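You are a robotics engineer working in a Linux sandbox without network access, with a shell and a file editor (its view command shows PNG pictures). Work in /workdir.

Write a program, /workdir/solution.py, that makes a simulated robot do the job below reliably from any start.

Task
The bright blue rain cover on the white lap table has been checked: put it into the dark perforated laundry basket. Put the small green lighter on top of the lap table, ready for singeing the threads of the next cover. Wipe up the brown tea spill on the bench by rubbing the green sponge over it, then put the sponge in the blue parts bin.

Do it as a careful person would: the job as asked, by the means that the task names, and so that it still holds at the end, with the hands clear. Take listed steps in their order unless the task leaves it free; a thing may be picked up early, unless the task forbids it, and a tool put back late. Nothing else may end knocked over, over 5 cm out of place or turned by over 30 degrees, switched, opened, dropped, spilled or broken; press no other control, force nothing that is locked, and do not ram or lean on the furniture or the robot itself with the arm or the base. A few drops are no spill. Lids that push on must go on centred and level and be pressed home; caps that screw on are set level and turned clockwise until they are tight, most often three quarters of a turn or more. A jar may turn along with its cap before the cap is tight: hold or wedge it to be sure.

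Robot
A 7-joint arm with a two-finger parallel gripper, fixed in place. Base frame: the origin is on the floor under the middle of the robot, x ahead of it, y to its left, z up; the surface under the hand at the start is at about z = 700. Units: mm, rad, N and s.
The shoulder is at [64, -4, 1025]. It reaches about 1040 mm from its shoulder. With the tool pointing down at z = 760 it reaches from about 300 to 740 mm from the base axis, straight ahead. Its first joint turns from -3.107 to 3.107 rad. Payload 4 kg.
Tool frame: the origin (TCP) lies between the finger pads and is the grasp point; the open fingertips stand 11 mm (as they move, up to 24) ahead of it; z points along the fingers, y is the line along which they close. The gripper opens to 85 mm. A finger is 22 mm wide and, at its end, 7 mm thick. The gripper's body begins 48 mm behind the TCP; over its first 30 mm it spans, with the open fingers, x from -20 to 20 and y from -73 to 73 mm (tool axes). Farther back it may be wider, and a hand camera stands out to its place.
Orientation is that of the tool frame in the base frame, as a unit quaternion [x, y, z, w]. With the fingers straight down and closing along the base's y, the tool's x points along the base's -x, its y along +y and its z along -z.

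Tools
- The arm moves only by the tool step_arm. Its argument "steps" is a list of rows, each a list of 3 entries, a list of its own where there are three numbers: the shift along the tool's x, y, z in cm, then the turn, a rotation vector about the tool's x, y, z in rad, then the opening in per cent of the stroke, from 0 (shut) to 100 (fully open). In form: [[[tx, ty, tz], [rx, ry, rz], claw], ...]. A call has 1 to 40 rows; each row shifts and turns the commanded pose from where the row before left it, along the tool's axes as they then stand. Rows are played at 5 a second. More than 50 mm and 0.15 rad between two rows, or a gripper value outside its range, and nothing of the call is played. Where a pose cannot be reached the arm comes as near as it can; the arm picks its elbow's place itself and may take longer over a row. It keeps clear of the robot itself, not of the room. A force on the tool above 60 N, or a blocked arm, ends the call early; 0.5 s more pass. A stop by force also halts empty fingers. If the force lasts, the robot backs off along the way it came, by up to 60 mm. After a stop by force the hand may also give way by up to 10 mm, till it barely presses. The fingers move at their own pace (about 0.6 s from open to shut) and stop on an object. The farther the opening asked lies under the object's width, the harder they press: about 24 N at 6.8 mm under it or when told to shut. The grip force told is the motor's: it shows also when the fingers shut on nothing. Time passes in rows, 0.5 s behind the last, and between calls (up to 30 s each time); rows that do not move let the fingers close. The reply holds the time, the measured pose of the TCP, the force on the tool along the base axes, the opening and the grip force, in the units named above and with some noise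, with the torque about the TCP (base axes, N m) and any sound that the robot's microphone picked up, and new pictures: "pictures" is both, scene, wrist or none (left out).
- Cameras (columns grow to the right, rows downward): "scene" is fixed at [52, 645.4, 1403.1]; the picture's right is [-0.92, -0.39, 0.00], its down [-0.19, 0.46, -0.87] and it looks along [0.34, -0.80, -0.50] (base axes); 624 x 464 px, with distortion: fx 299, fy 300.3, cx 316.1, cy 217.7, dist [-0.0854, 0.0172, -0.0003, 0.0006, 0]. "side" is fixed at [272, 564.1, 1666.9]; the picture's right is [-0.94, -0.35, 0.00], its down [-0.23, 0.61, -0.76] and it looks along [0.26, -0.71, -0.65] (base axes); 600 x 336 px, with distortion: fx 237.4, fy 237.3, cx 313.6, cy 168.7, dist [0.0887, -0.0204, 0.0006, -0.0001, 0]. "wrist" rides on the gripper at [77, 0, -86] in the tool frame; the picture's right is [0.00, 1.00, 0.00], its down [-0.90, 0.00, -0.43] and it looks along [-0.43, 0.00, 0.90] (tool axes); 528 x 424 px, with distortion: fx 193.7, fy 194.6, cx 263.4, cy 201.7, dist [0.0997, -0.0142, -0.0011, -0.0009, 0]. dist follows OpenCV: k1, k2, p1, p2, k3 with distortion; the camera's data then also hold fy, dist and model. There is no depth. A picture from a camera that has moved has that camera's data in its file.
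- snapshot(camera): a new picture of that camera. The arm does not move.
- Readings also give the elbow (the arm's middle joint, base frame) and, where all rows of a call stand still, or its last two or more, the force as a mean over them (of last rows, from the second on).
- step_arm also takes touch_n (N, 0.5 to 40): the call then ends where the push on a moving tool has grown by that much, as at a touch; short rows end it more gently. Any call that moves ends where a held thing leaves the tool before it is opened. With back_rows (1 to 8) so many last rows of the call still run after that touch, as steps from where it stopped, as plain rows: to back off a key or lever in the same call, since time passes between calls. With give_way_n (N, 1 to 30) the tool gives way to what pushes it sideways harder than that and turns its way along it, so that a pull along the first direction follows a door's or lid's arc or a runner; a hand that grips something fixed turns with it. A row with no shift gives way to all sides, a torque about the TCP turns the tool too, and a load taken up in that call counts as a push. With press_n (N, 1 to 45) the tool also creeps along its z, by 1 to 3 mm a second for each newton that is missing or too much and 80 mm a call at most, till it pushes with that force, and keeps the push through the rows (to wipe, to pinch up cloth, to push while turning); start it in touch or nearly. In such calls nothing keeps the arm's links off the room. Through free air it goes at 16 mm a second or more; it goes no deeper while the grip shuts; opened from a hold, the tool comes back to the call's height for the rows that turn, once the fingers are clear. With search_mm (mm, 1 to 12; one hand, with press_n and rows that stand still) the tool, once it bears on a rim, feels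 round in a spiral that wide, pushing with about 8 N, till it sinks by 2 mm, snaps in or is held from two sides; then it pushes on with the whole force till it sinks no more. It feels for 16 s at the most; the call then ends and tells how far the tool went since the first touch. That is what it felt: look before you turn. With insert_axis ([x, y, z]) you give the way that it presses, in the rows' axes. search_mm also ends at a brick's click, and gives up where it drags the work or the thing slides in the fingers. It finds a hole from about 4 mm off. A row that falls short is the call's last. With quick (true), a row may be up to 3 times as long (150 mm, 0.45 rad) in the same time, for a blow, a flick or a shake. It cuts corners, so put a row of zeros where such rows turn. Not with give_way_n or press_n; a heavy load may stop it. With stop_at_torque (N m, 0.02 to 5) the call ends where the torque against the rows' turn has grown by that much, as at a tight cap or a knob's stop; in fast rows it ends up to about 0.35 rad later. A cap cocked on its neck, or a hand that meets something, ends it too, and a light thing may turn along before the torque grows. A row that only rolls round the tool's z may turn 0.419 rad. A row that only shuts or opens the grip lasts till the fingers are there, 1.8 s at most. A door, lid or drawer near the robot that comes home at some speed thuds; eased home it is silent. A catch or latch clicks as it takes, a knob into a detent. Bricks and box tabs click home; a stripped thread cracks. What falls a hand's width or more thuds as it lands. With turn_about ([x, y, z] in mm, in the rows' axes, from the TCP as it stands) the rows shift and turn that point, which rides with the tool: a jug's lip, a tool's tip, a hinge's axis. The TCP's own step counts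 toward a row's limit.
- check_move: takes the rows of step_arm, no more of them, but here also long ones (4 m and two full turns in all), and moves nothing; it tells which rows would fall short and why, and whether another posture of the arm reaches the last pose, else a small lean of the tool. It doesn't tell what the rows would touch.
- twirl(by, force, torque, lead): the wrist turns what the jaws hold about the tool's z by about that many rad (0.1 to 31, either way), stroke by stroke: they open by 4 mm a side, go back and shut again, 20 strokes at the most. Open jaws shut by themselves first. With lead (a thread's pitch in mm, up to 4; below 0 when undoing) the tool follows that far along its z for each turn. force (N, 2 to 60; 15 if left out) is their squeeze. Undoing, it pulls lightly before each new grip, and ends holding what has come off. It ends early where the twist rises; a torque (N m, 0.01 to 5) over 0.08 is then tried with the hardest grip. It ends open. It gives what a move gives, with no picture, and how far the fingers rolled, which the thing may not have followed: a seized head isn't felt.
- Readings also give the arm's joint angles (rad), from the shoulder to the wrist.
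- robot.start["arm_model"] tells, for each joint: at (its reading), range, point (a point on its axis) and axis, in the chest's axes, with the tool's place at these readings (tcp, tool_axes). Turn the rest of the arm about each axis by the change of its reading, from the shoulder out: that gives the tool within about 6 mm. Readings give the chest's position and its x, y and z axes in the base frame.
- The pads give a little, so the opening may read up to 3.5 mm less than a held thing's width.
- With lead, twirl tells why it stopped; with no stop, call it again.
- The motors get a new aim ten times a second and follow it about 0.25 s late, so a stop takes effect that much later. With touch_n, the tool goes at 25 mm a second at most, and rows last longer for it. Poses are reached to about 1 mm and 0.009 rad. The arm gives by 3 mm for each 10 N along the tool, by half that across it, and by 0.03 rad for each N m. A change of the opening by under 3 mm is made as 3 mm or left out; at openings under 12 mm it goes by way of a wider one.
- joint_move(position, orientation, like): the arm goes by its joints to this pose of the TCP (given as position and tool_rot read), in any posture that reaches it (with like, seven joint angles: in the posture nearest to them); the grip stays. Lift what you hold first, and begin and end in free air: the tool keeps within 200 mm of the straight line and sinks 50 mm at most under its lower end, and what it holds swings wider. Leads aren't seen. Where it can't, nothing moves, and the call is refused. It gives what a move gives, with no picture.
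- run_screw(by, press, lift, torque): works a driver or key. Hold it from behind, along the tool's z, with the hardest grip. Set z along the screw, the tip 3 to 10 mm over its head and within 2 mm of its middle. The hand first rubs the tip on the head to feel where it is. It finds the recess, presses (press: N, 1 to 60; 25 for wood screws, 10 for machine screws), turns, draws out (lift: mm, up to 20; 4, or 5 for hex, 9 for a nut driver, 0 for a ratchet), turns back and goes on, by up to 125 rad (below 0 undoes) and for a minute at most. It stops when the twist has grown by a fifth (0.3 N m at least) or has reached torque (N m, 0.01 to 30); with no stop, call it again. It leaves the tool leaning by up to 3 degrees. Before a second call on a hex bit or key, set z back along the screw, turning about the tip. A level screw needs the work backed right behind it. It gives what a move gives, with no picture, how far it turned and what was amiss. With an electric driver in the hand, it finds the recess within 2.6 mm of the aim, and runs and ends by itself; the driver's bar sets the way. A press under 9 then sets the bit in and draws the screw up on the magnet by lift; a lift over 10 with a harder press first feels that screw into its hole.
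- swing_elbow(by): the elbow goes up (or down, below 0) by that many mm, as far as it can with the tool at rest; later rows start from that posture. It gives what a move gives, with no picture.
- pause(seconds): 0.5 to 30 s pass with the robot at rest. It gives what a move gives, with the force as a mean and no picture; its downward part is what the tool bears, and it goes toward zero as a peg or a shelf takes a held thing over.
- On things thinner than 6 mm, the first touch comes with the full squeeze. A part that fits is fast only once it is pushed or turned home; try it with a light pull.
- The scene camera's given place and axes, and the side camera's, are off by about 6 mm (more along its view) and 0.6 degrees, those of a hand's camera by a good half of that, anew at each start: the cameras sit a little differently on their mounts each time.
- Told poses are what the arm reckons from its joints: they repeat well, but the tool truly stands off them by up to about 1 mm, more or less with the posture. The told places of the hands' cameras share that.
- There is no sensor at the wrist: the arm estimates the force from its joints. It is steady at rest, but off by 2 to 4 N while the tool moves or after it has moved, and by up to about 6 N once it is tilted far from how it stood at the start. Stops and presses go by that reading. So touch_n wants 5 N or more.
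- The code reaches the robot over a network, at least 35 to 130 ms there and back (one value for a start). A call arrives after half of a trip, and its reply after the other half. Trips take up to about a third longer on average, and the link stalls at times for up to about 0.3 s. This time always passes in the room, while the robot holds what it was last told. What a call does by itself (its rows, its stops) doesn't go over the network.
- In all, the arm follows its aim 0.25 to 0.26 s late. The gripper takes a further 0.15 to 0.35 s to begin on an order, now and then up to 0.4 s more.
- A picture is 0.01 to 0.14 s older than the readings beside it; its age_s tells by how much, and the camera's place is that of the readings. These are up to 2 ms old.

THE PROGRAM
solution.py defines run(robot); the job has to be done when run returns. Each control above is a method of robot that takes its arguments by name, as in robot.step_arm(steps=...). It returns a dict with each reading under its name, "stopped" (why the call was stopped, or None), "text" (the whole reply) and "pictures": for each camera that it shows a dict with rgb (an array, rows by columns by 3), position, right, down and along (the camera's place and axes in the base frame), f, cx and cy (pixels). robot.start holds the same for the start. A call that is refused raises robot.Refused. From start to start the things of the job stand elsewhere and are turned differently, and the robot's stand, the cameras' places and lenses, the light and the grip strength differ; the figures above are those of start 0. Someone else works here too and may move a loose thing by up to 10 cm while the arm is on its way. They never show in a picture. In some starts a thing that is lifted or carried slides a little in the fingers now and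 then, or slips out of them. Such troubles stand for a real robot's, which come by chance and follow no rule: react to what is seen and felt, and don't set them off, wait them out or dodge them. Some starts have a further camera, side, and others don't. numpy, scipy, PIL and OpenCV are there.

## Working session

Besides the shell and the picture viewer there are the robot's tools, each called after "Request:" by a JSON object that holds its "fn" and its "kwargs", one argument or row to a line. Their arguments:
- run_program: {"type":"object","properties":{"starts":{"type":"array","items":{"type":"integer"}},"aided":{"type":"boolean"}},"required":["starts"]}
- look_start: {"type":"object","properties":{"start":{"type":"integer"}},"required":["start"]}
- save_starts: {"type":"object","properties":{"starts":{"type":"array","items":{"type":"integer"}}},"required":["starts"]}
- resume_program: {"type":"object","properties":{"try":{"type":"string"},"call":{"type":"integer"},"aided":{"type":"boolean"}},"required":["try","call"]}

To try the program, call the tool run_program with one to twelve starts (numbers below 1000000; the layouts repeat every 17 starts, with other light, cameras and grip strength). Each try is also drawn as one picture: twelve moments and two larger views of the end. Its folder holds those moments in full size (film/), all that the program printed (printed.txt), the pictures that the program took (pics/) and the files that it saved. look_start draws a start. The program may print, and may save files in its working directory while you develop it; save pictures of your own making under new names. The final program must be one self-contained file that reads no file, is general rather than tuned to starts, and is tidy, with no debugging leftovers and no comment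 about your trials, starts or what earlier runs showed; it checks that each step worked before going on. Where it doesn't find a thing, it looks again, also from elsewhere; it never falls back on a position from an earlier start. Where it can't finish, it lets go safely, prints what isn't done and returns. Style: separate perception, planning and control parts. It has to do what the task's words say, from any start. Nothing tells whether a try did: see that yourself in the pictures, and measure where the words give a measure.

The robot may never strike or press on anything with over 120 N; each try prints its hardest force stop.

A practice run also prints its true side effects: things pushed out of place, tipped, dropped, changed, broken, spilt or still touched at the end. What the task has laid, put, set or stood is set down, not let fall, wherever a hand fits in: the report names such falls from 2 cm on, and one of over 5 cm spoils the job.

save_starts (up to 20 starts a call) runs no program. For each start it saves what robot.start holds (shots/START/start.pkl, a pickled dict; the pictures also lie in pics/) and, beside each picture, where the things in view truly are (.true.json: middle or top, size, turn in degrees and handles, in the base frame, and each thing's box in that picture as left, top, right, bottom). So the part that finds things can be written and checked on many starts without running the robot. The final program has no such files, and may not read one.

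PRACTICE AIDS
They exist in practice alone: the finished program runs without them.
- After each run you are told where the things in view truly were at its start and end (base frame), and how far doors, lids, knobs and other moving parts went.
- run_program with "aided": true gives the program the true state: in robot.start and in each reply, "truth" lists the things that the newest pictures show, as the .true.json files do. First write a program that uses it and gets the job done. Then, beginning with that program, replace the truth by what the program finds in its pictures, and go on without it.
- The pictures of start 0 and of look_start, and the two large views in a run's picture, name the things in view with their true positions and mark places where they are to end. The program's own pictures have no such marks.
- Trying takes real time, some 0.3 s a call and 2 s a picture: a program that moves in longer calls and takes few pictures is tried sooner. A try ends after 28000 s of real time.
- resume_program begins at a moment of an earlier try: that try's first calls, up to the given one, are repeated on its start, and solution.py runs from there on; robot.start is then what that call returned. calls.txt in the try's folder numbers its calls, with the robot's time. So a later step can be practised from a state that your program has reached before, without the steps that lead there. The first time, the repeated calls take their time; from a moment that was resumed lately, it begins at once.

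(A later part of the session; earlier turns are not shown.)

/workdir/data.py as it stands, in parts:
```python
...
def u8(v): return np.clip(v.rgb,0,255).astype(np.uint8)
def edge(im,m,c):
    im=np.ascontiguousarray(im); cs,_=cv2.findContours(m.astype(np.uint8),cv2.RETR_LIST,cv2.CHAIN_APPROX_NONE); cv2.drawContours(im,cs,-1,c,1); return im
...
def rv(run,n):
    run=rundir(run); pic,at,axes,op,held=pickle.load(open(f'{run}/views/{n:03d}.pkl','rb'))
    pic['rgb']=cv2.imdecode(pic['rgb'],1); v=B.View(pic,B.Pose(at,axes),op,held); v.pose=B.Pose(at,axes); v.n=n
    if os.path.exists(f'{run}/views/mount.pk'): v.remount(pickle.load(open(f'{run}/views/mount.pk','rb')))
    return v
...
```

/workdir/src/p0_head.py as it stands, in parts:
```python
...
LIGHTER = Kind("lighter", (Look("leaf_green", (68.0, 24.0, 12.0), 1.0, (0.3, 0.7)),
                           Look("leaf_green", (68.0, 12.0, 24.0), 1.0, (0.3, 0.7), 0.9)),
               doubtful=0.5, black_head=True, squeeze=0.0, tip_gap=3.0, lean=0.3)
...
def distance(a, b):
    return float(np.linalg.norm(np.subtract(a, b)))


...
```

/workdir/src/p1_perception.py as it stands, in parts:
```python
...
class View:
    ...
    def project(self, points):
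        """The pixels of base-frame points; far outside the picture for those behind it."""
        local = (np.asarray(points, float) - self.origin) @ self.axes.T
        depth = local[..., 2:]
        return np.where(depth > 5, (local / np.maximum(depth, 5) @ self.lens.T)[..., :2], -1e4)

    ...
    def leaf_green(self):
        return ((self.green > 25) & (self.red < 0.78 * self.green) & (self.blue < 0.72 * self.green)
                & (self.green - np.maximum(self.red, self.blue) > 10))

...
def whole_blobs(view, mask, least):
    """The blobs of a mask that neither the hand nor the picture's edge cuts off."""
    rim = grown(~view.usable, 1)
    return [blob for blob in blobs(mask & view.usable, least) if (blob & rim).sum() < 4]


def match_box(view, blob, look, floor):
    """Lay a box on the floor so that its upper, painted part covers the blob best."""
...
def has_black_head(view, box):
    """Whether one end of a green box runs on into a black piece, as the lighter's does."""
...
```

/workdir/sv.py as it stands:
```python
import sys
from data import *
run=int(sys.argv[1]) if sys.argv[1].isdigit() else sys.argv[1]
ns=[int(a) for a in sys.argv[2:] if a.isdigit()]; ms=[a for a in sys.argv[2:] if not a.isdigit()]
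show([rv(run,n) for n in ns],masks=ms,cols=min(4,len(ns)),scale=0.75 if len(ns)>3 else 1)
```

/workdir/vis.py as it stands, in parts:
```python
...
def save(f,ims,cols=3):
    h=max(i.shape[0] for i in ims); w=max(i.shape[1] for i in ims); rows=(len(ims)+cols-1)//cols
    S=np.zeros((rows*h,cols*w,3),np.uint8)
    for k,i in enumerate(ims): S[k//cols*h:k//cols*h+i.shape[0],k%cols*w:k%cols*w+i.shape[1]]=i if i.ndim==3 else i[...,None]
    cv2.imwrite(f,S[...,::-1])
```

```bash
cd /workdir; sed -n 15,175p runs/009_start35/log.txt | cut -c1-330
```

```text
  mount_error -> [-3.6  -3.26 -1.44 -0.01  0.01  0.01] (0.8s)
  find_table -> T([856.4 350.6 700. ] yaw 90 w400.0 m0.84) (0.1s)
  find_basket -> T([ 822.7 -264.8  700. ] yaw 180 w422.0 m0.92) (0.2s)
  find_bin -> T([ 362.8 -145.7  700. ] yaw 7 w150.0 m0.96) (0.3s)
  find_bottle -> T([556.7 -59.8 700. ] yaw 0 w66.0 m1.00) (0.1s)
  find_cloth -> Cloth([897. 442. 965.] d95 n1717) (0.0s)
#15 step_arm 3 {} t31.1 [538.5, 250.7, 1240.6] F[-1.5, -1.2, 1.7] w60.1/0.1 q[ 0.63  0.    0.14  1.53  0.    0.8  -0.  ] ['mean force: [-1.71, -1.41, 1.5]']
#16 step_arm 8 {} t33.4 [772.2, 331.0, 1137.9] F[0.8, -0.3, 0.0] w60.5/0.0 q[ 0.48  0.81  0.24  0.51 -0.26  1.23  0.13] 
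#17 snapshot
#18 step_arm 3 {} t34.8 [734.8, 400.8, 1136.9] F[-0.2, -0.3, 1.1] w60.1/0.0 q[ 0.61  0.82  0.27  0.5  -0.21  1.24  0.01] 
#19 snapshot
  find_cloth -> Cloth([898. 445. 965.] d96 n2659) (0.0s)
  pinch -> P([860.8 426.5 965. ] z[ 0.63  0.34 -0.7 ] x[0.62 0.33 0.72]) (0.0s)
#20 step_arm 5 {} t36.6 [860.4, 426.7, 1035.5] F[0.6, -1.2, 0.1] w60.5/0.0 q[ 0.53  1.08  0.23  0.41 -0.26  0.86  0.07] 
#21 snapshot
  cloth_is_there -> True (0.0s)
#22 step_arm 4 {'touch_n': 6.0} t40.5 [861.7, 427.4, 971.7] F[-1.3, -1.7, 1.4] w60.5/0.3 q[ 0.54  1.09  0.21  0.6  -0.26  0.66  0.1 ] ["stopped in row 4: the force on the tool changed by as much as was asked; the commanded pose now lies on the row's line, as far along as the tool got"]
#23 snapshot
  cloth_is_there -> True (0.0s)
#24 step_arm 1 {} t41.3 [862.1, 426.8, 974.6] F[-1.1, -1.8, 1.0] w60.1/0.1 q[ 0.54  1.09  0.21  0.57 -0.25  0.69  0.1 ] 
#25 step_arm 3 {} t43.1 [861.8, 427.2, 975.4] F[0.0, -2.0, 3.5] w1.5/42.2 q[ 0.54  1.09  0.21  0.58 -0.25  0.69  0.1 ] ['mean force: [-0.36, -1.96, 2.42]']
#26 step_arm 12 {} t46.1 [786.5, 385.8, 1211.1] F[0.4, -1.5, 1.0] w1.5/41.9 q[ 0.53  0.82  0.22  0.38 -0.21  1.15  0.05] 
#27 snapshot
  between_fingers -> False (0.0s)
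PRINT Could not put the rain cover into the laundry basket at try 1: the hand is empty
#28 step_arm 2 {} t47.3 [760.1, 372.5, 1251.1] F[0.6, -1.3, 1.1] w1.5/41.9 q[ 0.53  0.75  0.22  0.39 -0.2   1.22  0.04] 
#29 snapshot
  between_fingers -> False (0.0s)
#30 step_arm 13 {} t50.7 [299.9, 308.7, 1180.2] F[1.8, -1.3, 0.6] w1.5/42.1 q[ 1.23  0.13  0.27  1.31  0.09  1.63 -0.96] 
#31 step_arm 3 {} t53.0 [300.3, 308.8, 1180.0] F[1.8, -1.1, 0.6] w85.1/0.1 q[ 1.23  0.13  0.27  1.31  0.09  1.63 -0.95] ['mean force: [1.8, -1.18, 0.58]']
#32 snapshot
#33 step_arm 13 {} t56.3 [388.8, -80.2, 1177.9] F[2.1, -0.9, -1.3] w85.1/0.0 q[ 0.65 -0.1   0.84  1.51  0.04  1.55  0.19] 
#34 snapshot
#35 step_arm 11 {} t59.2 [309.0, -470.2, 1180.2] F[0.9, -0.8, -0.3] w85.1/0.1 q[-0.8   0.61  0.98  0.74 -0.71  1.95  1.4 ] 
#36 snapshot
#37 step_arm 12 {} t62.7 [506.3, -305.1, 1239.0] F[0.8, -0.7, -0.9] w85.1/0.0 q[ 0.81 -0.08  1.34  1.56  0.15  0.8  -0.1 ] 
#38 snapshot
#39 step_arm 6 {} t64.5 [593.1, -96.9, 1240.2] F[-0.3, -0.8, -0.1] w85.1/0.1 q[ 0.95 -0.03  1.11  1.56  0.06  0.8  -0.04] 
#40 snapshot
#41 step_arm 7 {} t66.8 [583.2, 133.8, 1241.0] F[0.3, -0.7, 0.3] w85.1/0.0 q[ 1.08 -0.02  0.83  1.54  0.01  0.81 -0.  ] 
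#42 snapshot
#43 step_arm 7 {} t69.5 [479.0, 337.6, 1241.1] F[-0.4, -1.4, 1.3] w85.1/0.0 q[ 1.23 -0.02  0.56  1.55 -0.    0.8   0.02] 
#44 snapshot
  find_table -> T([863.1 349.7 700. ] yaw 89 w400.0 m0.89) (0.2s)
  find_basket -> T([ 822.7 -266.8  700. ] yaw -0 w422.0 m0.92) (0.2s)
  find_bin -> T([ 362.6 -146.8  700. ] yaw 368 w150.0 m0.97) (0.4s)
  find_bottle -> T([559.1 -59.6 700. ] yaw 0 w66.0 m1.00) (0.0s)
#45 step_arm 15 {} t75.1 [702.4, -161.6, 1179.1] F[1.0, -1.2, 0.0] w85.1/0.1 q[-0.02  0.72  0.84  0.52 -0.61  1.67  0.09] 
#46 snapshot
#47 step_arm 4 {} t76.5 [663.4, -276.0, 1182.5] F[0.6, -1.0, -0.8] w85.1/0.1 q[-0.26  0.73  0.78  0.48 -0.65  1.7   0.26] 
#48 snapshot
  locate_cover -> None (0.0s)
  find_cloth -> None (0.0s)
  locate_cover -> [288.67 342.84 708.66] (0.0s)
#49 step_arm 23 {} t81.8 [296.5, 264.2, 975.9] F[0.2, 0.6, 0.2] w85.1/0.0 q[ 1.23  0.12  0.46  1.99 -0.09  0.95  0.26] 
#50 snapshot
#51 step_arm 4 {} t83.3 [214.4, 320.9, 977.5] F[1.0, 0.3, -1.2] w85.1/0.1 q[ 1.42  0.13  0.32  1.97 -0.03  0.95 -0.1 ] 
#52 snapshot
  locate_cover -> [286.34 349.27 699.16] (0.0s)
  find_cloth -> Cloth([288. 345. 715.] d72 n1384) (0.0s)
#53 step_arm 3 {} t85.1 [214.9, 320.7, 977.7] F[1.4, 0.6, -1.2] w60.5/0.0 q[ 1.42  0.12  0.32  1.97 -0.03  0.95 -0.1 ] ['mean force: [1.38, 0.64, -1.14]']
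#54 step_arm 1 {} t85.9 [223.2, 316.6, 943.3] F[1.9, -0.1, -0.6] w60.5/0.1 q[ 1.43  0.18  0.39  2.05 -0.08  0.83 -0.02] 
#55 snapshot
#56 step_arm 3 {} t87.3 [289.0, 272.9, 944.0] F[2.2, -0.6, -2.0] w60.5/0.1 q[ 1.23  0.18  0.44  2.05 -0.13  0.84  0.26] 
#57 snapshot
  find_cloth -> Cloth([288. 346. 715.] d70 n1386) (0.0s)
  pinch -> P([308.4 321.4 715. ] z[ 0.26  0.4  -0.88] x[0.48 0.73 0.48]) (0.0s)
#58 step_arm 5 {} t90.3 [308.3, 321.1, 784.7] F[0.3, -0.6, 0.2] w60.5/0.1 q[ 0.56  0.66 -0.42  2.47 -0.39 -0.48  0.55] 
#59 snapshot
  cloth_is_there -> True (0.0s)
#60 step_arm 4 {'touch_n': 6.0} t93.9 [308.9, 322.3, 722.7] F[0.8, -1.7, 0.8] w60.5/0.4 q[ 0.57  0.91 -0.4   2.46 -0.3  -0.72  0.52] ["stopped in row 4: the force on the tool changed by as much as was asked; the commanded pose now lies on the row's line, as far along as the tool got"]
#61 snapshot
  cloth_is_there -> True (0.0s)
#62 step_arm 1 {} t94.7 [308.9, 321.9, 725.1] F[1.2, -2.0, -0.8] w60.5/0.2 q[ 0.57  0.9  -0.4   2.46 -0.3  -0.71  0.52] 
#63 step_arm 3 {} t100.7 [309.2, 322.0, 727.6] F[2.4, -1.0, 4.1] w3.3/8.3 q[ 0.57  0.89 -0.4   2.47 -0.3  -0.72  0.52] ['mean force: [2.04, -1.25, 3.25]']
#64 step_arm 10 {} t103.3 [310.6, 322.4, 909.5] F[1.1, -1.3, 0.3] w3.3/8.1 q[ 0.83  0.19 -0.04  2.34 -0.45  0.12  0.56] 
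#65 snapshot
  between_fingers -> True (0.0s)
  into_basket -> P([ 822.7 -266.8  835. ] z[ 0.32 -0.11 -0.94] x[ 0.89 -0.31  0.34]) (0.1s)
#66 step_arm 40 {} t112.1 [607.4, 55.1, 1233.4] F[0.0, -0.6, 0.1] w2.9/7.5 q[ 0.45  0.33  0.61  0.97 -0.27  1.49  0.19] 
#67 step_arm 12 {} t115.1 [651.4, -206.3, 1234.6] F[1.5, -0.6, 0.5] w2.9/7.3 q[-0.18  0.65  0.66  0.4  -0.51  1.8   0.13] 
#68 snapshot
  between_fingers -> True (0.0s)
  find_basket -> T([ 820.5 -266.   700. ] yaw 0 w422.0 m0.90) (0.1s)
#69 step_arm 13 {} t118.5 [761.5, -245.4, 1075.5] F[1.6, 0.2, 0.5] w2.9/7.6 q[-0.23  0.94  0.61  0.37 -0.54  1.54  0.11] 
#70 step_arm 14 {'touch_n': 6.0} t129.3 [822.8, -267.6, 834.5] F[-0.1, -0.7, 0.3] w2.9/7.7 q[-0.21  1.22  0.58  0.55 -0.62  1.11  0.18] 
#71 step_arm 3 {} t131.1 [822.4, -267.5, 835.0] F[-0.1, -1.1, 0.8] w59.6/0.1 q[-0.2   1.22  0.58  0.57 -0.62  1.1   0.19] ['mean force: [-0.18, -0.96, 0.64]']
#72 step_arm 16 {} t134.8 [737.1, -235.8, 1124.0] F[1.4, -0.5, -1.4] w59.6/0.1 q[-0.22  0.86  0.64  0.38 -0.56  1.61  0.11] 
#73 step_arm 4 {} t136.2 [703.7, -163.1, 1181.8] F[1.3, -0.7, -1.3] w59.6/0.0 q[-0.06  0.71  0.67  0.49 -0.48  1.66  0.05] 
#74 snapshot
#75 step_arm 4 {} t138.5 [664.5, -274.8, 1181.9] F[0.0, -1.1, 0.1] w59.6/0.1 q[-0.28  0.72  0.68  0.48 -0.56  1.68  0.24] 
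#76 snapshot
  locate_cover -> [ 821.57 -259.1   777.43] (0.0s)
  cover_on_rim -> False (0.0s)
  find_box -> T([247.7 187.2 700. ] yaw 103 w24.0 m0.73) (0.4s)
#77 step_arm 3 {} t140.5 [664.6, -274.6, 1182.2] F[0.1, -1.1, 0.0] w47.5/0.1 q[-0.28  0.72  0.68  0.48 -0.56  1.68  0.24] ['mean force: [0.08, -1.11, -0.05]']
  grasp -> P([247.7 187.2 726.7] z[ 0. -0. -1.] x[-0.23  0.97 -0.  ]) (0.0s)
#78 step_arm 25 {} t146.1 [247.3, 186.9, 867.5] F[0.4, -0.2, -0.6] w47.5/0.0 q[ 0.85  0.21  0.08  2.33 -0.02  0.6   1.05] 
#79 snapshot
  find_box -> T([245.5 185.8 700. ] yaw 102 w24.0 m0.80) (0.0s)
  grasp -> P([245.5 185.8 726.7] z[ 0. -0. -1.] x[-0.21  0.98 -0.  ]) (0.0s)
#80 step_arm 3 {} t147.4 [246.1, 186.6, 781.4] F[0.5, -0.4, -0.1] w47.5/0.1 q[ 0.8   0.48  0.03  2.44 -0.07  0.22  1.08] 
#81 snapshot
  find_box -> T([246.  184.8 700. ] yaw 102 w24.0 m0.80) (0.0s)
  grasp -> P([246.  184.8 726.7] z[ 0. -0. -1.] x[-0.21  0.98 -0.  ]) (0.0s)
#82 step_arm 1 {} t148.3 [245.3, 184.1, 753.5] F[0.2, -0.4, -1.3] w47.5/0.0 q[ 0.78  0.58  0.    2.46 -0.07  0.1   1.08] 
#83 step_arm 2 {'touch_n': 6.0} t149.9 [246.0, 185.0, 726.5] F[1.1, 0.1, -0.5] w47.5/0.1 q[ 0.79  0.69  0.01  2.46 -0.07 -0.    1.07] 
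#84 snapshot
  box_is_there -> True (0.0s)
#85 step_arm 3 {} t151.7 [246.1, 185.0, 726.7] F[1.1, 0.0, -0.5] w24.0/41.8 q[ 0.79  0.69  0.01  2.46 -0.07 -0.    1.07] ['mean force: [1.1, 0.06, -0.57]']
#86 step_arm 2 {} t152.8 [246.3, 184.8, 772.0] F[1.3, -0.8, -0.8] w24.0/42.2 q[ 0.81  0.52  0.03  2.45 -0.06  0.18  1.06] 
  onto_table -> P([802.1 247.  986.9] z[ 0.36  0.12 -0.92] x[0.88 0.29 0.38]) (0.1s)
#87 step_arm 40 {} t161.5 [717.7, 275.7, 1022.8] F[1.2, -0.2, -0.2] w24.0/41.9 q[ 0.53  0.79  0.4   0.84 -0.36  1.22  0.29] 
#88 step_arm 4 {} t163.7 [800.0, 250.2, 1025.0] F[0.0, -1.2, 2.0] w24.0/42.3 q[ 0.4   0.99  0.42  0.41 -0.39  1.37  0.09] 
#89 step_arm 4 {'touch_n': 6.0} t166.3 [802.3, 246.6, 991.4] F[-0.4, -1.7, 1.0] w24.0/41.5 q[ 0.42  0.98  0.41  0.55 -0.39  1.25  0.11] ["stopped in row 4: the force on the tool changed by as much as was asked; the commanded pose now lies on the row's line, as far along as the tool got"]
#90 step_arm 3 {} t168.0 [802.3, 246.6, 991.2] F[0.0, -1.7, 0.3] w47.5/0.0 q[ 0.42  0.98  0.41  0.55 -0.39  1.25  0.11] ['mean force: [-0.04, -1.65, 0.42]']
#91 step_arm 4 {} t169.5 [786.6, 241.1, 1061.5] F[-0.5, -0.5, 1.0] w47.5/0.1 q[ 0.39  0.96  0.41  0.36 -0.37  1.46  0.07] 
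#92 step_arm 5 {} t171.9 [691.9, 261.0, 1134.8] F[0.5, -0.8, -0.1] w47.5/0.1 q[ 0.53  0.72  0.42  0.61 -0.3   1.5   0.04] 
#93 snapshot
#94 step_arm 3 {} t173.1 [721.8, 166.8, 1135.0] F[0.5, -0.8, 0.6] w47.5/0.0 q[ 0.35  0.71  0.39  0.62 -0.33  1.5   0.2 ] 
#95 snapshot
  find_box -> None (0.0s)
PRINT Could not put the lighter on the lap table at try 1: the lighter is not seen on the lap table
#96 step_arm 2 {} t174.3 [719.0, 165.7, 1173.7] F[1.0, -0.8, -0.7] w47.5/0.1 q[ 0.3   0.76  0.38  0.38 -0.35  1.68  0.15] 
#97 step_arm 13 {} t177.5 [299.9, 310.7, 1181.9] F[0.9, -0.9, -0.3] w47.5/0.1 q[ 1.32  0.13  0.37  1.31  0.08  1.63 -0.94] 
#98 step_arm 3 {} t179.0 [300.3, 310.8, 1181.8] F[0.7, -1.2, -0.6] w85.1/0.1 q[ 1.31  0.13  0.37  1.31  0.08  1.63 -0.94] ['mean force: [0.64, -1.14, -0.57]']
#99 snapshot
#100 step_arm 13 {} t182.3 [387.8, -81.0, 1180.4] F[0.4, 0.7, 0.0] w85.1/0.0 q[ 0.77 -0.12  0.93  1.5   0.07  1.56  0.16] 
#101 snapshot
#102 step_arm 11 {} t185.1 [309.2, -469.6, 1179.7] F[2.5, -0.7, -0.7] w85.1/0.1 q[-0.8   0.61  0.99  0.74 -0.71  1.96  1.4 ] 
#103 snapshot
#104 step_arm 12 {} t188.4 [507.1, -304.5, 1238.7] F[0.1, 0.7, -1.4] w85.1/0.0 q[ 1.02  0.14  1.84  1.56 -0.35  0.83  0.3 ] 
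#105 snapshot
#106 step_arm 6 {} t190.3 [591.4, -96.9, 1239.9] F[-0.2, -0.8, 0.7] w85.1/0.1 q[ 1.34  0.2   1.83  1.55 -0.46  0.88  0.39] 
#107 snapshot
#108 step_arm 7 {} t192.3 [582.8, 132.5, 1240.8] F[-0.7, -2.6, 1.0] w85.1/0.1 q[ 1.74  0.26  1.88  1.56 -0.58  0.91  0.47] 
#109 snapshot
#110 step_arm 7 {} t194.8 [478.5, 339.9, 1241.2] F[0.3, -2.4, 1.4] w85.1/0.1 q[ 2.26  0.18  1.87  1.56 -0.45  0.87  0.39] 
#111 snapshot
  find_table -> T([862.6 350.4 700. ] yaw 89 w400.0 m0.89) (0.2s)
  find_basket -> T([ 822.5 -266.7  700. ] yaw -0 w422.0 m0.93) (0.2s)
  find_bin -> T([ 363.1 -146.8  700. ] yaw 8 w150.0 m0.97) (0.4s)
  find_bottle -> T([558.9 -59.7 700. ] yaw 0 w66.0 m1.00) (0.1s)
  find_box -> None (0.3s)
  find_box -> T([383.1  10.7 700. ] yaw 28 w24.0 m0.59) (0.4s)
#112 step_arm 3 {} t198.1 [478.8, 339.5, 1241.1] F[0.4, -2.3, 1.3] w48.4/0.0 q[ 2.26  0.18  1.87  1.56 -0.45  0.87  0.39] ['mean force: [0.42, -2.36, 1.36]']
  grasp -> P([381.7  10.  727.7] z[ 0.09  0.05 -1.  ] x[0.88 0.47 0.1 ]) (0.0s)
#113 step_arm 14 {} t201.7 [382.0, 10.2, 866.8] F[1.7, 0.0, -0.8] w48.4/0.0 q[ 2.34 -0.39  2.23  2.27  0.48  0.58  0.04] 
#114 snapshot
  find_box -> None (0.0s)
PRINT Could not put the lighter on the lap table at try 2: the lighter is not in sight
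#115 step_arm 2 {} t202.7 [381.7, 10.6, 907.3] F[0.8, -1.2, -1.2] w48.4/0.0 q[ 2.2  -0.29  2.1   2.21  0.31  0.71  0.18] 
#116 step_arm 17 {} t206.5 [384.8, 305.1, 1103.8] F[2.6, -0.1, 0.4] w48.4/0.0 q[ 3.06 -0.63  1.56  1.43  0.76  1.66 -1.27] ['out of reach, approached as far as the arm can: row 13 (row 13: joint 1 at its end (1 is at the shoulder); short by 25.0 mm and 0.017 rad)']
PRINT Could not put the lighter on the lap table at try 3: the arm fell short of a pose
#117 step_arm 2 {} t207.4 [387.3, 304.6, 1126.2] F[1.5, -0.1, 0.7] w48.4/0.0 q[ 3.07 -0.56  1.62  1.37  0.7   1.67 -1.2 ] ['out of reach, approached as far as the arm can: row 2 (row 2: joint 1 at its end (1 is at the shoulder); short by 19.0 mm and 0.017 rad)']
PRINT Could not put the lighter on the lap table at try 4: the arm fell short of a pose
#118 step_arm 2 {} t208.3 [387.2, 303.6, 1138.3] F[1.0, -0.6, 0.0] w48.4/0.1 q[ 3.06 -0.6   1.54  1.34  0.74  1.72 -1.23] ['out of reach, approached as far as the arm can: row 1 (row 1: joint 1 at its end (1 is at the shoulder); short by 7.0 mm and 0.0 rad)']
PRINT Could not put the lighter on the lap table at try 5: the arm fell short of a pose
#119 step_arm 2 {} t209.0 [388.8, 302.5, 1150.2] F[2.2, 0.2, -0.1] w48.4/0.1 q[ 3.06 -0.58  1.54  1.31  0.74  1.74 -1.21] ['out of reach, approached as far as the arm can: row 1 (row 1: joint 1 at its end (1 is at the shoulder); short by 8.0 mm and 0.0 rad)']
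PRINT Could not put the lighter on the lap table at try 6: the arm fell short of a pose
  find_spill -> A(269, 3)[384. 202. 700.] (0.1s)
```

```bash
cd /workdir; python sv.py 35 23 27 29 65 68 93 95 109 bright_blue leaf_green
```

```text
(no output)
```

View /workdir/v/a.png

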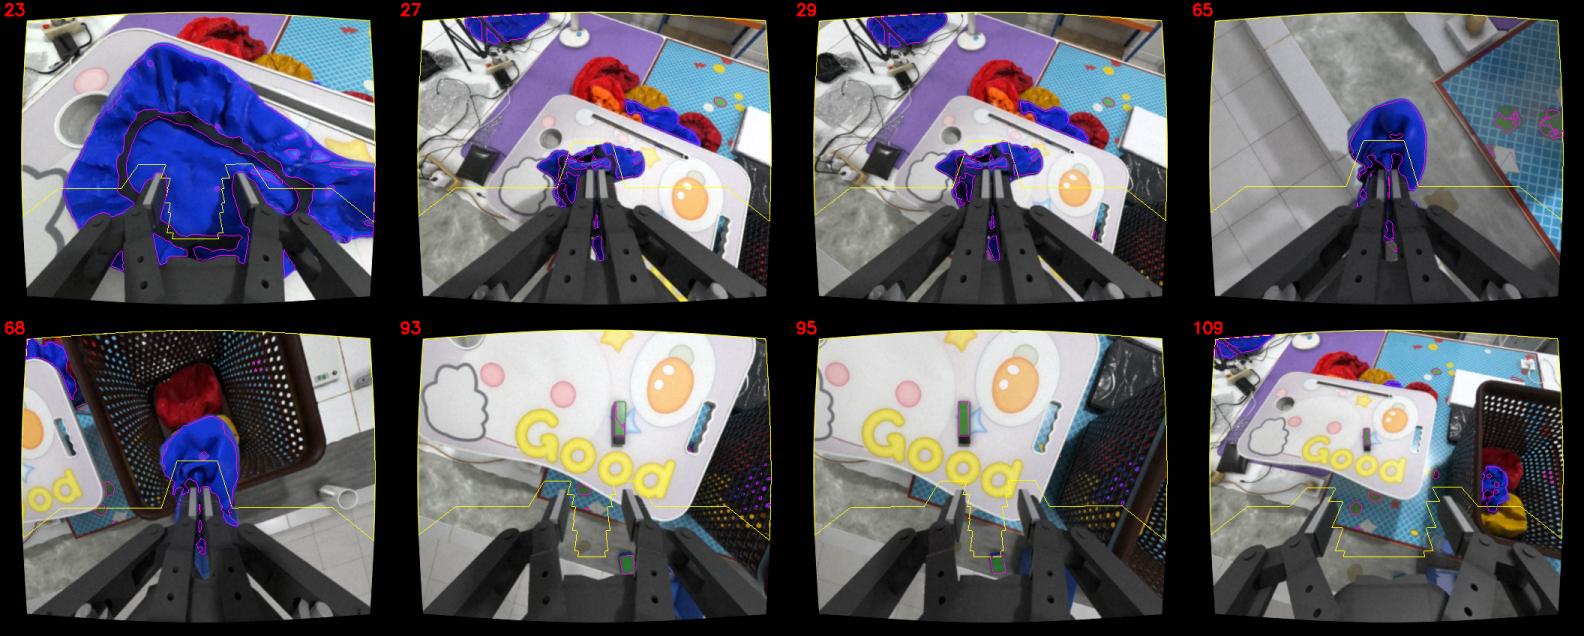

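```bash
cd /workdir; cat > t15.py <<'E'
from data import *
ims=[]
for n in (93,95,109,107,111):
    v=rv(35,n)
    for blob in B.whole_blobs(v,v.leaf_green,12):
        for look in B.LIGHTER.looks:
            b=B.match_box(v,blob,look,950)
            if b and B.distance(b.foot,[808,249,950])<60: print(n,b.foot.round(),round(np.degrees(b.yaw)),look.size,round(b.match,2),B.has_black_head(v,b),np.median(v.red[blob]/v.green[blob]).round(2),v.rgb[blob].mean(0).round(),blob.sum())
    u=v.project([808,249,956]).astype(int); im=u8(v)[u[1]-45:u[1]+45,u[0]-45:u[0]+45]; m=v.leaf_green[u[1]-45:u[1]+45,u[0]-45:u[0]+45]
    ims.append(edge(cv2.resize(im,None,fx=3,fy=3,interpolation=0),cv2.resize(m.astype(np.uint8),None,fx=3,fy=3,interpolation=0),(255,0,255)))
save('v/a.png',ims,5)
E
python t15.py; grep -n "find_box\|box_is\|green_ins\|moved\|spill_left\|find_bin" runs/009_start41/log.txt runs/009_start35/log.txt | cut -c1-140 | tail -50
```

```text
93 [805. 250. 950.] 19 (68.0, 24.0, 12.0) 0.36 False 0.69 [101. 146.  97.] 366
93 [802. 251. 950.] 19 (68.0, 12.0, 24.0) 0.44 False 0.69 [101. 146.  97.] 366
95 [816. 250. 950.] 18 (68.0, 24.0, 12.0) 0.7 True 0.54 [ 74. 131.  67.] 692
95 [814. 249. 950.] 18 (68.0, 12.0, 24.0) 0.77 True 0.54 [ 74. 131.  67.] 692
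109 [817. 253. 950.] 17 (68.0, 24.0, 12.0) 0.61 True 0.58 [ 81. 135.  74.] 188
109 [813. 250. 950.] 17 (68.0, 12.0, 24.0) 0.76 True 0.58 [ 81. 135.  74.] 188
107 [819. 252. 950.] 18 (68.0, 24.0, 12.0) 0.6 True 0.57 [ 70. 121.  63.] 301
107 [815. 246. 950.] 18 (68.0, 12.0, 24.0) 0.66 True 0.57 [ 70. 121.  63.] 301
111 [818. 261. 950.] 17 (68.0, 24.0, 12.0) 0.09 False 0.71 [ 76. 107.  73.] 34
111 [813. 262. 950.] 17 (68.0, 12.0, 24.0) 0.1 False 0.71 [ 76. 107.  73.] 34
runs/009_start41/log.txt:18:  find_bin -> T([ 266.7 -275.7  700. ] yaw 296 w150.0 m0.97) (0.3s)
runs/009_start41/log.txt:54:  find_box -> T([275.8 300.8 700. ] yaw 156 w12.0 m0.77) (0.4s)
runs/009_start41/log.txt:59:  find_box -> T([272.9 298.7 700. ] yaw 154 w24.0 m0.80) (0.0s)
runs/009_start41/log.txt:63:  find_box -> T([273.  298.9 700. ] yaw 155 w24.0 m0.83) (0.0s)
runs/009_start41/log.txt:68:  box_is_there -> True (0.0s)
runs/009_start41/log.txt:81:  find_box -> T([783.5 208.3 950. ] yaw 16 w24.0 m0.79) (0.1s)
runs/009_start41/log.txt:88:  find_box -> T([ 329.2 -126.   700. ] yaw 28 w47.0 m0.96) (0.2s)
runs/009_start41/log.txt:93:  find_bin -> T([ 266.2 -276.5  700. ] yaw 296 w150.0 m0.98) (0.4s)
runs/009_start41/log.txt:98:  find_box -> T([ 328.7 -125.8  700. ] yaw 28 w47.0 m0.95) (0.0s)
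runs/009_start41/log.txt:102:  find_box -> T([ 328.4 -126.3  700. ] yaw 28 w47.0 m0.94) (0.0s)
runs/009_start41/log.txt:107:  box_is_there -> True (0.0s)
runs/009_start41/log.txt:125:  spill_left -> ([], 1.0) (0.0s)
runs/009_start41/log.txt:130:  find_bin -> T([ 266.  -276.1  700. ] yaw 296 w150.0 m0.98) (0.4s)
runs/009_start41/log.txt:135:  bin_has_moved -> False (0.0s)
runs/009_start41/log.txt:143:  green_inside -> True (0.0s)
runs/009_start35/log.txt:18:  find_bin -> T([ 362.8 -145.7  700. ] yaw 7 w150.0 m0.96) (0.3s)
runs/009_start35/log.txt:60:  find_bin -> T([ 362.6 -146.8  700. ] yaw 368 w150.0 m0.97) (0.4s)
runs/009_start35/log.txt:109:  find_box -> T([247.7 187.2 700. ] yaw 103 w24.0 m0.73) (0.4s)
runs/009_start35/log.txt:114:  find_box -> T([245.5 185.8 700. ] yaw 102 w24.0 m0.80) (0.0s)
runs/009_start35/log.txt:118:  find_box -> T([246.  184.8 700. ] yaw 102 w24.0 m0.80) (0.0s)
runs/009_start35/log.txt:123:  box_is_there -> True (0.0s)
runs/009_start35/log.txt:136:  find_box -> None (0.0s)
runs/009_start35/log.txt:156:  find_bin -> T([ 363.1 -146.8  700. ] yaw 8 w150.0 m0.97) (0.4s)
runs/009_start35/log.txt:158:  find_box -> None (0.3s)
runs/009_start35/log.txt:159:  find_box -> T([383.1  10.7 700. ] yaw 28 w24.0 m0.59) (0.4s)
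runs/009_start35/log.txt:164:  find_box -> None (0.0s)
runs/009_start35/log.txt:181:  find_box -> T([382.6  19.6 700. ] yaw 29 w47.0 m0.94) (0.1s)
runs/009_start35/log.txt:186:  find_bin -> T([ 362.6 -147.3  700. ] yaw 368 w150.0 m0.97) (0.3s)
runs/009_start35/log.txt:191:  find_box -> T([381.8  20.6 700. ] yaw 29 w47.0 m0.97) (0.0s)
runs/009_start35/log.txt:195:  find_box -> T([381.1  20.3 700. ] yaw 28 w47.0 m0.95) (0.0s)
runs/009_start35/log.txt:200:  box_is_there -> True (0.0s)
runs/009_start35/log.txt:218:  spill_left -> ([], 1.0) (0.0s)
runs/009_start35/log.txt:223:  find_bin -> T([ 363.2 -148.3  700. ] yaw 367 w150.0 m0.98) (0.3s)
runs/009_start35/log.txt:228:  bin_has_moved -> False (0.0s)
runs/009_start35/log.txt:236:  green_inside -> True (0.0s)
```

View /workdir/v/a.png

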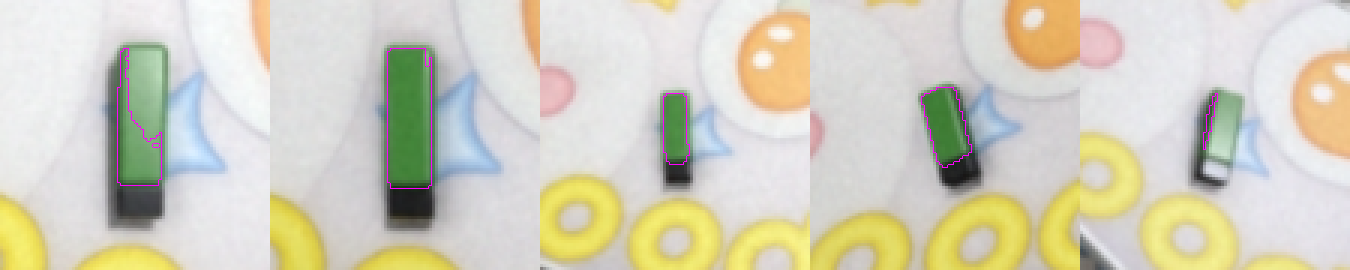

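```bash
cd /workdir && ls && cat build.sh && cat src/p0_head.py && cat devtail.py
```

```text
__pycache__
build.sh
built.py
collect.py
crop.py
data.py
devlib.py
devtail.py
mount.pkl
pics
runs
sheet.py
shots
solution.py
src
start0
summ.py
sv.py
t1.py
t10.py
t11.py
t12.py
t13.py
t14.py
t15.py
t2.py
t3.py
t4.py
t5.py
t6.py
t7.py
t8.py
t9.py
v
vis.py
#!/bin/sh
# build.sh [dev|final]
cd /workdir; cat src/p*.py > built.py
[ "$1" = dev ] && cat built.py devtail.py > solution.py
[ "$1" = final ] && cp built.py solution.py
python -c "import built"
"""Stow the rain cover, lay the lighter on the lap table, wipe the spill, bin the sponge.

Four parts: perception (pictures -> places of things), planning (places -> hand poses and
paths), control (poses -> calls to the robot) and the job, which ties them together.
Lengths are in mm, angles in rad, and everything is in the robot's base frame.
"""
import itertools
from contextlib import suppress
from dataclasses import dataclass, replace
from functools import cached_property

import cv2
import numpy as np
from scipy.ndimage import binary_fill_holes
from scipy.optimize import least_squares, minimize
from scipy.spatial.transform import Rotation

BENCH = 700.0
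UP = np.array([0.0, 0.0, 1.0])

# Length, width and height of the things of the job.
TABLE = (600.0, 400.0, 250.0)
BASKET = (442.0, 422.0, 344.0)
BASKET_FOOT = (308.0, 283.0)
BIN = (235.0, 150.0, 125.0)
BOTTLE = (66.0, 66.0, 195.0)
LIGHTER_HEAD = 13.0


@dataclass(frozen=True)
class Look:
    """One way in which a small thing can lie, and how it then appears from above."""
    colour: str
    size: tuple
    painted: float      # the upper share of its height that has the colour
    redness: tuple      # the range of red over green
    likelihood: float = 1.0


@dataclass(frozen=True)
class Kind:
    """A small thing: how to know it and how to hold it."""
    name: str
    looks: tuple
    doubtful: float     # the match below which a blob is not taken for it
    black_head: bool
    squeeze: float      # the opening to ask for, as a share of its width
    tip_gap: float      # the fingertips' height over the floor in a grip
    lean: float         # the lean of the hand that suits its later use


LIGHTER = Kind("lighter", (Look("leaf_green", (68.0, 24.0, 12.0), 1.0, (0.3, 0.7)),
                           Look("leaf_green", (68.0, 12.0, 24.0), 1.0, (0.3, 0.7), 0.9)),
               doubtful=0.5, black_head=True, squeeze=0.0, tip_gap=3.0, lean=0.3)
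SPONGE = Kind("sponge", (Look("leaf_green", (70.0, 47.0, 26.0), 0.35, (0.2, 0.52)),
                         Look("bin_blue", (70.0, 47.0, 26.0), 0.7, (0.3, 0.9), 0.85)),
              doubtful=0.62, black_head=False, squeeze=0.56, tip_gap=9.0, lean=0.0)


class Setback(Exception):
    """A step went wrong in a way that a fresh look and another go may mend."""


def heading(angle):
    return np.array([np.cos(angle), np.sin(angle), 0.0])


def turn(axis, angle):
    return Rotation.from_rotvec(np.asarray(axis, float) * angle).as_matrix()


def distance(a, b):
    return float(np.linalg.norm(np.subtract(a, b)))


def wrap(angle, period=2 * np.pi):
    return (angle + period / 2) % period - period / 2


def fingertip_reach(opening):
    """How far the fingertips stand ahead of the TCP at this opening."""
    return float(np.interp(opening, [0, 24, 45, 65, 85], [24.0, 23.5, 21.5, 17.5, 11.0]))


@dataclass
class Pose:
    """The place of the TCP, and the tool's axes as columns."""
    at: np.ndarray
    axes: np.ndarray

    def to_base(self, points):
        return np.asarray(points, float) @ self.axes.T + self.at

    def raised(self, height):
        return Pose(self.at + height * UP, self.axes)

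    def turn_to(self, other):
        """The rotation vector, in this pose's axes, that leads to the other's axes."""
        return Rotation.from_matrix(self.axes.T @ other.axes).as_rotvec()


def pose_of(reading):
    return Pose(np.array(reading["position"], float), Rotation.from_quat(reading["tool_rot"]).as_matrix())


@dataclass
class Thing:
    """An upright box: the middle of its foot, the heading of its length, and its size."""
    foot: np.ndarray
    yaw: float
    size: tuple
    match: float = 1.0

    @property
    def top(self):
        return self.foot[2] + self.size[2]

    def to_base(self, points):
        return np.asarray(points, float) @ turn(UP, self.yaw).T + self.foot

    def to_own(self, points):
        return (np.asarray(points, float) - self.foot) @ turn(UP, self.yaw)

    def inset(self, points):
        """How far the points lie inside the footprint (below zero outside it)."""
        own = np.abs(self.to_own(points)[..., :2])
        return (np.array(self.size[:2]) / 2 - own).min(axis=-1)



# ---- dev only
def _instrument():
    import time, pickle, os, traceback
    log = open("log.txt", "w", buffering=1)
    np.set_printoptions(precision=2, suppress=True, linewidth=200)
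    def short(v):
        if isinstance(v, Pose):
            return f"P({v.at.round(1)} z{v.axes[:,2].round(2)} x{v.axes[:,0].round(2)})"
        if isinstance(v, Thing): return f"T({v.foot.round(1)} yaw {np.degrees(v.yaw):.0f} w{v.size[1]} m{v.match:.2f})"
        if isinstance(v, Cloth): return f"Cloth({v.middle.round()} d{v.depth.max():.0f} n{len(v.points)})"
        if isinstance(v, np.ndarray): return str(v.round(3)) if v.size < 10 else f"A{v.shape}{v.reshape(-1, v.shape[-1]).mean(0).round() if len(v) else ''}"
        if isinstance(v, list): return f"[{len(v)}: {short(v[0])} .. {short(v[-1])}]" if v else "[]"
        if isinstance(v, tuple): return "(" + ", ".join(short(x) for x in v) + ")"
        return str(v)[:100]
    def wrapf(owner, name):
        f = owner[name] if isinstance(owner, dict) else getattr(owner, name)
        def g(*a, **k):
            t = time.process_time()
            try: r = f(*a, **k)
            except Exception as e:
                log.write(f"  {name} RAISED {e!r}\n"); raise
            log.write(f"  {name} -> {short(r)} ({time.process_time()-t:.1f}s)\n"); return r
        if isinstance(owner, dict): owner[name] = g
        else: setattr(owner, name, g)
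    G = globals()
    for n in list(G):
        if callable(G[n]) and (n.startswith("find_") or n in "mount_error locate_cover cloth_is_there box_is_there between_fingers spill_left cover_on_rim bin_has_moved green_inside has_moved".split()): wrapf(G, n)
    for n in "grasp pinch into_basket onto_table into_bin wipe".split(): wrapf(Planner, n)
    state = dict(n=0)
    os.makedirs("views", exist_ok=True)
    _init, _remount = View.__init__, View.remount
    def init(s, picture, pose, opening, held=0.0):
        pic = dict(picture); pic["rgb"] = cv2.imencode(".png", np.asarray(pic["rgb"]))[1]
        pickle.dump((pic, pose.at, pose.axes, opening, held), open(f"views/{state['n']:03d}.pkl", "wb"))
        _init(s, picture, pose, opening, held)
    View.__init__ = init
    _me = G["mount_error"]
    def me(views):
        r = _me(views); pickle.dump(r, open("views/mount.pk", "wb")); return r
    G["mount_error"] = me
    class Spy:
        def __init__(s, r):
            s.r, s.start, s.Refused = r, dict(r.start), r.Refused
        def __getattr__(s, name):
            def call(**k):
                r = getattr(s.r, name)(**k); state["n"] += 1
                if name == "snapshot":
                    log.write(f"#{state['n']} snapshot\n"); return r
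                opts = {a: b for a, b in k.items() if a not in ("steps", "position", "orientation", "like")}
                extra = [l for l in r["text"].split("\n") if l.split(":")[0] not in ("clock", "position", "tool_rot", "force", "torque", "gripper_width", "gripper_force", "joint angles", "elbow", "chest position", "chest axes") and "joints allow" not in l]
                log.write(f"#{state['n']} {name} {len(k.get('steps', []))} {opts} t{r.get('clock')} {r.get('position')} F{r.get('force')} w{r.get('gripper_width')}/{r.get('gripper_force')} q{np.round(r.get('joint angles', []), 2)} {extra or ''}\n")
                return r
            return call
    return Spy, log
_run = run
def run(robot):
    Spy, log = _instrument()
    import builtins
    def p(*a): log.write("PRINT " + " ".join(map(str, a)) + "\n"); builtins.print(*a)
    globals()["print"] = p
    _run(Spy(robot))
```

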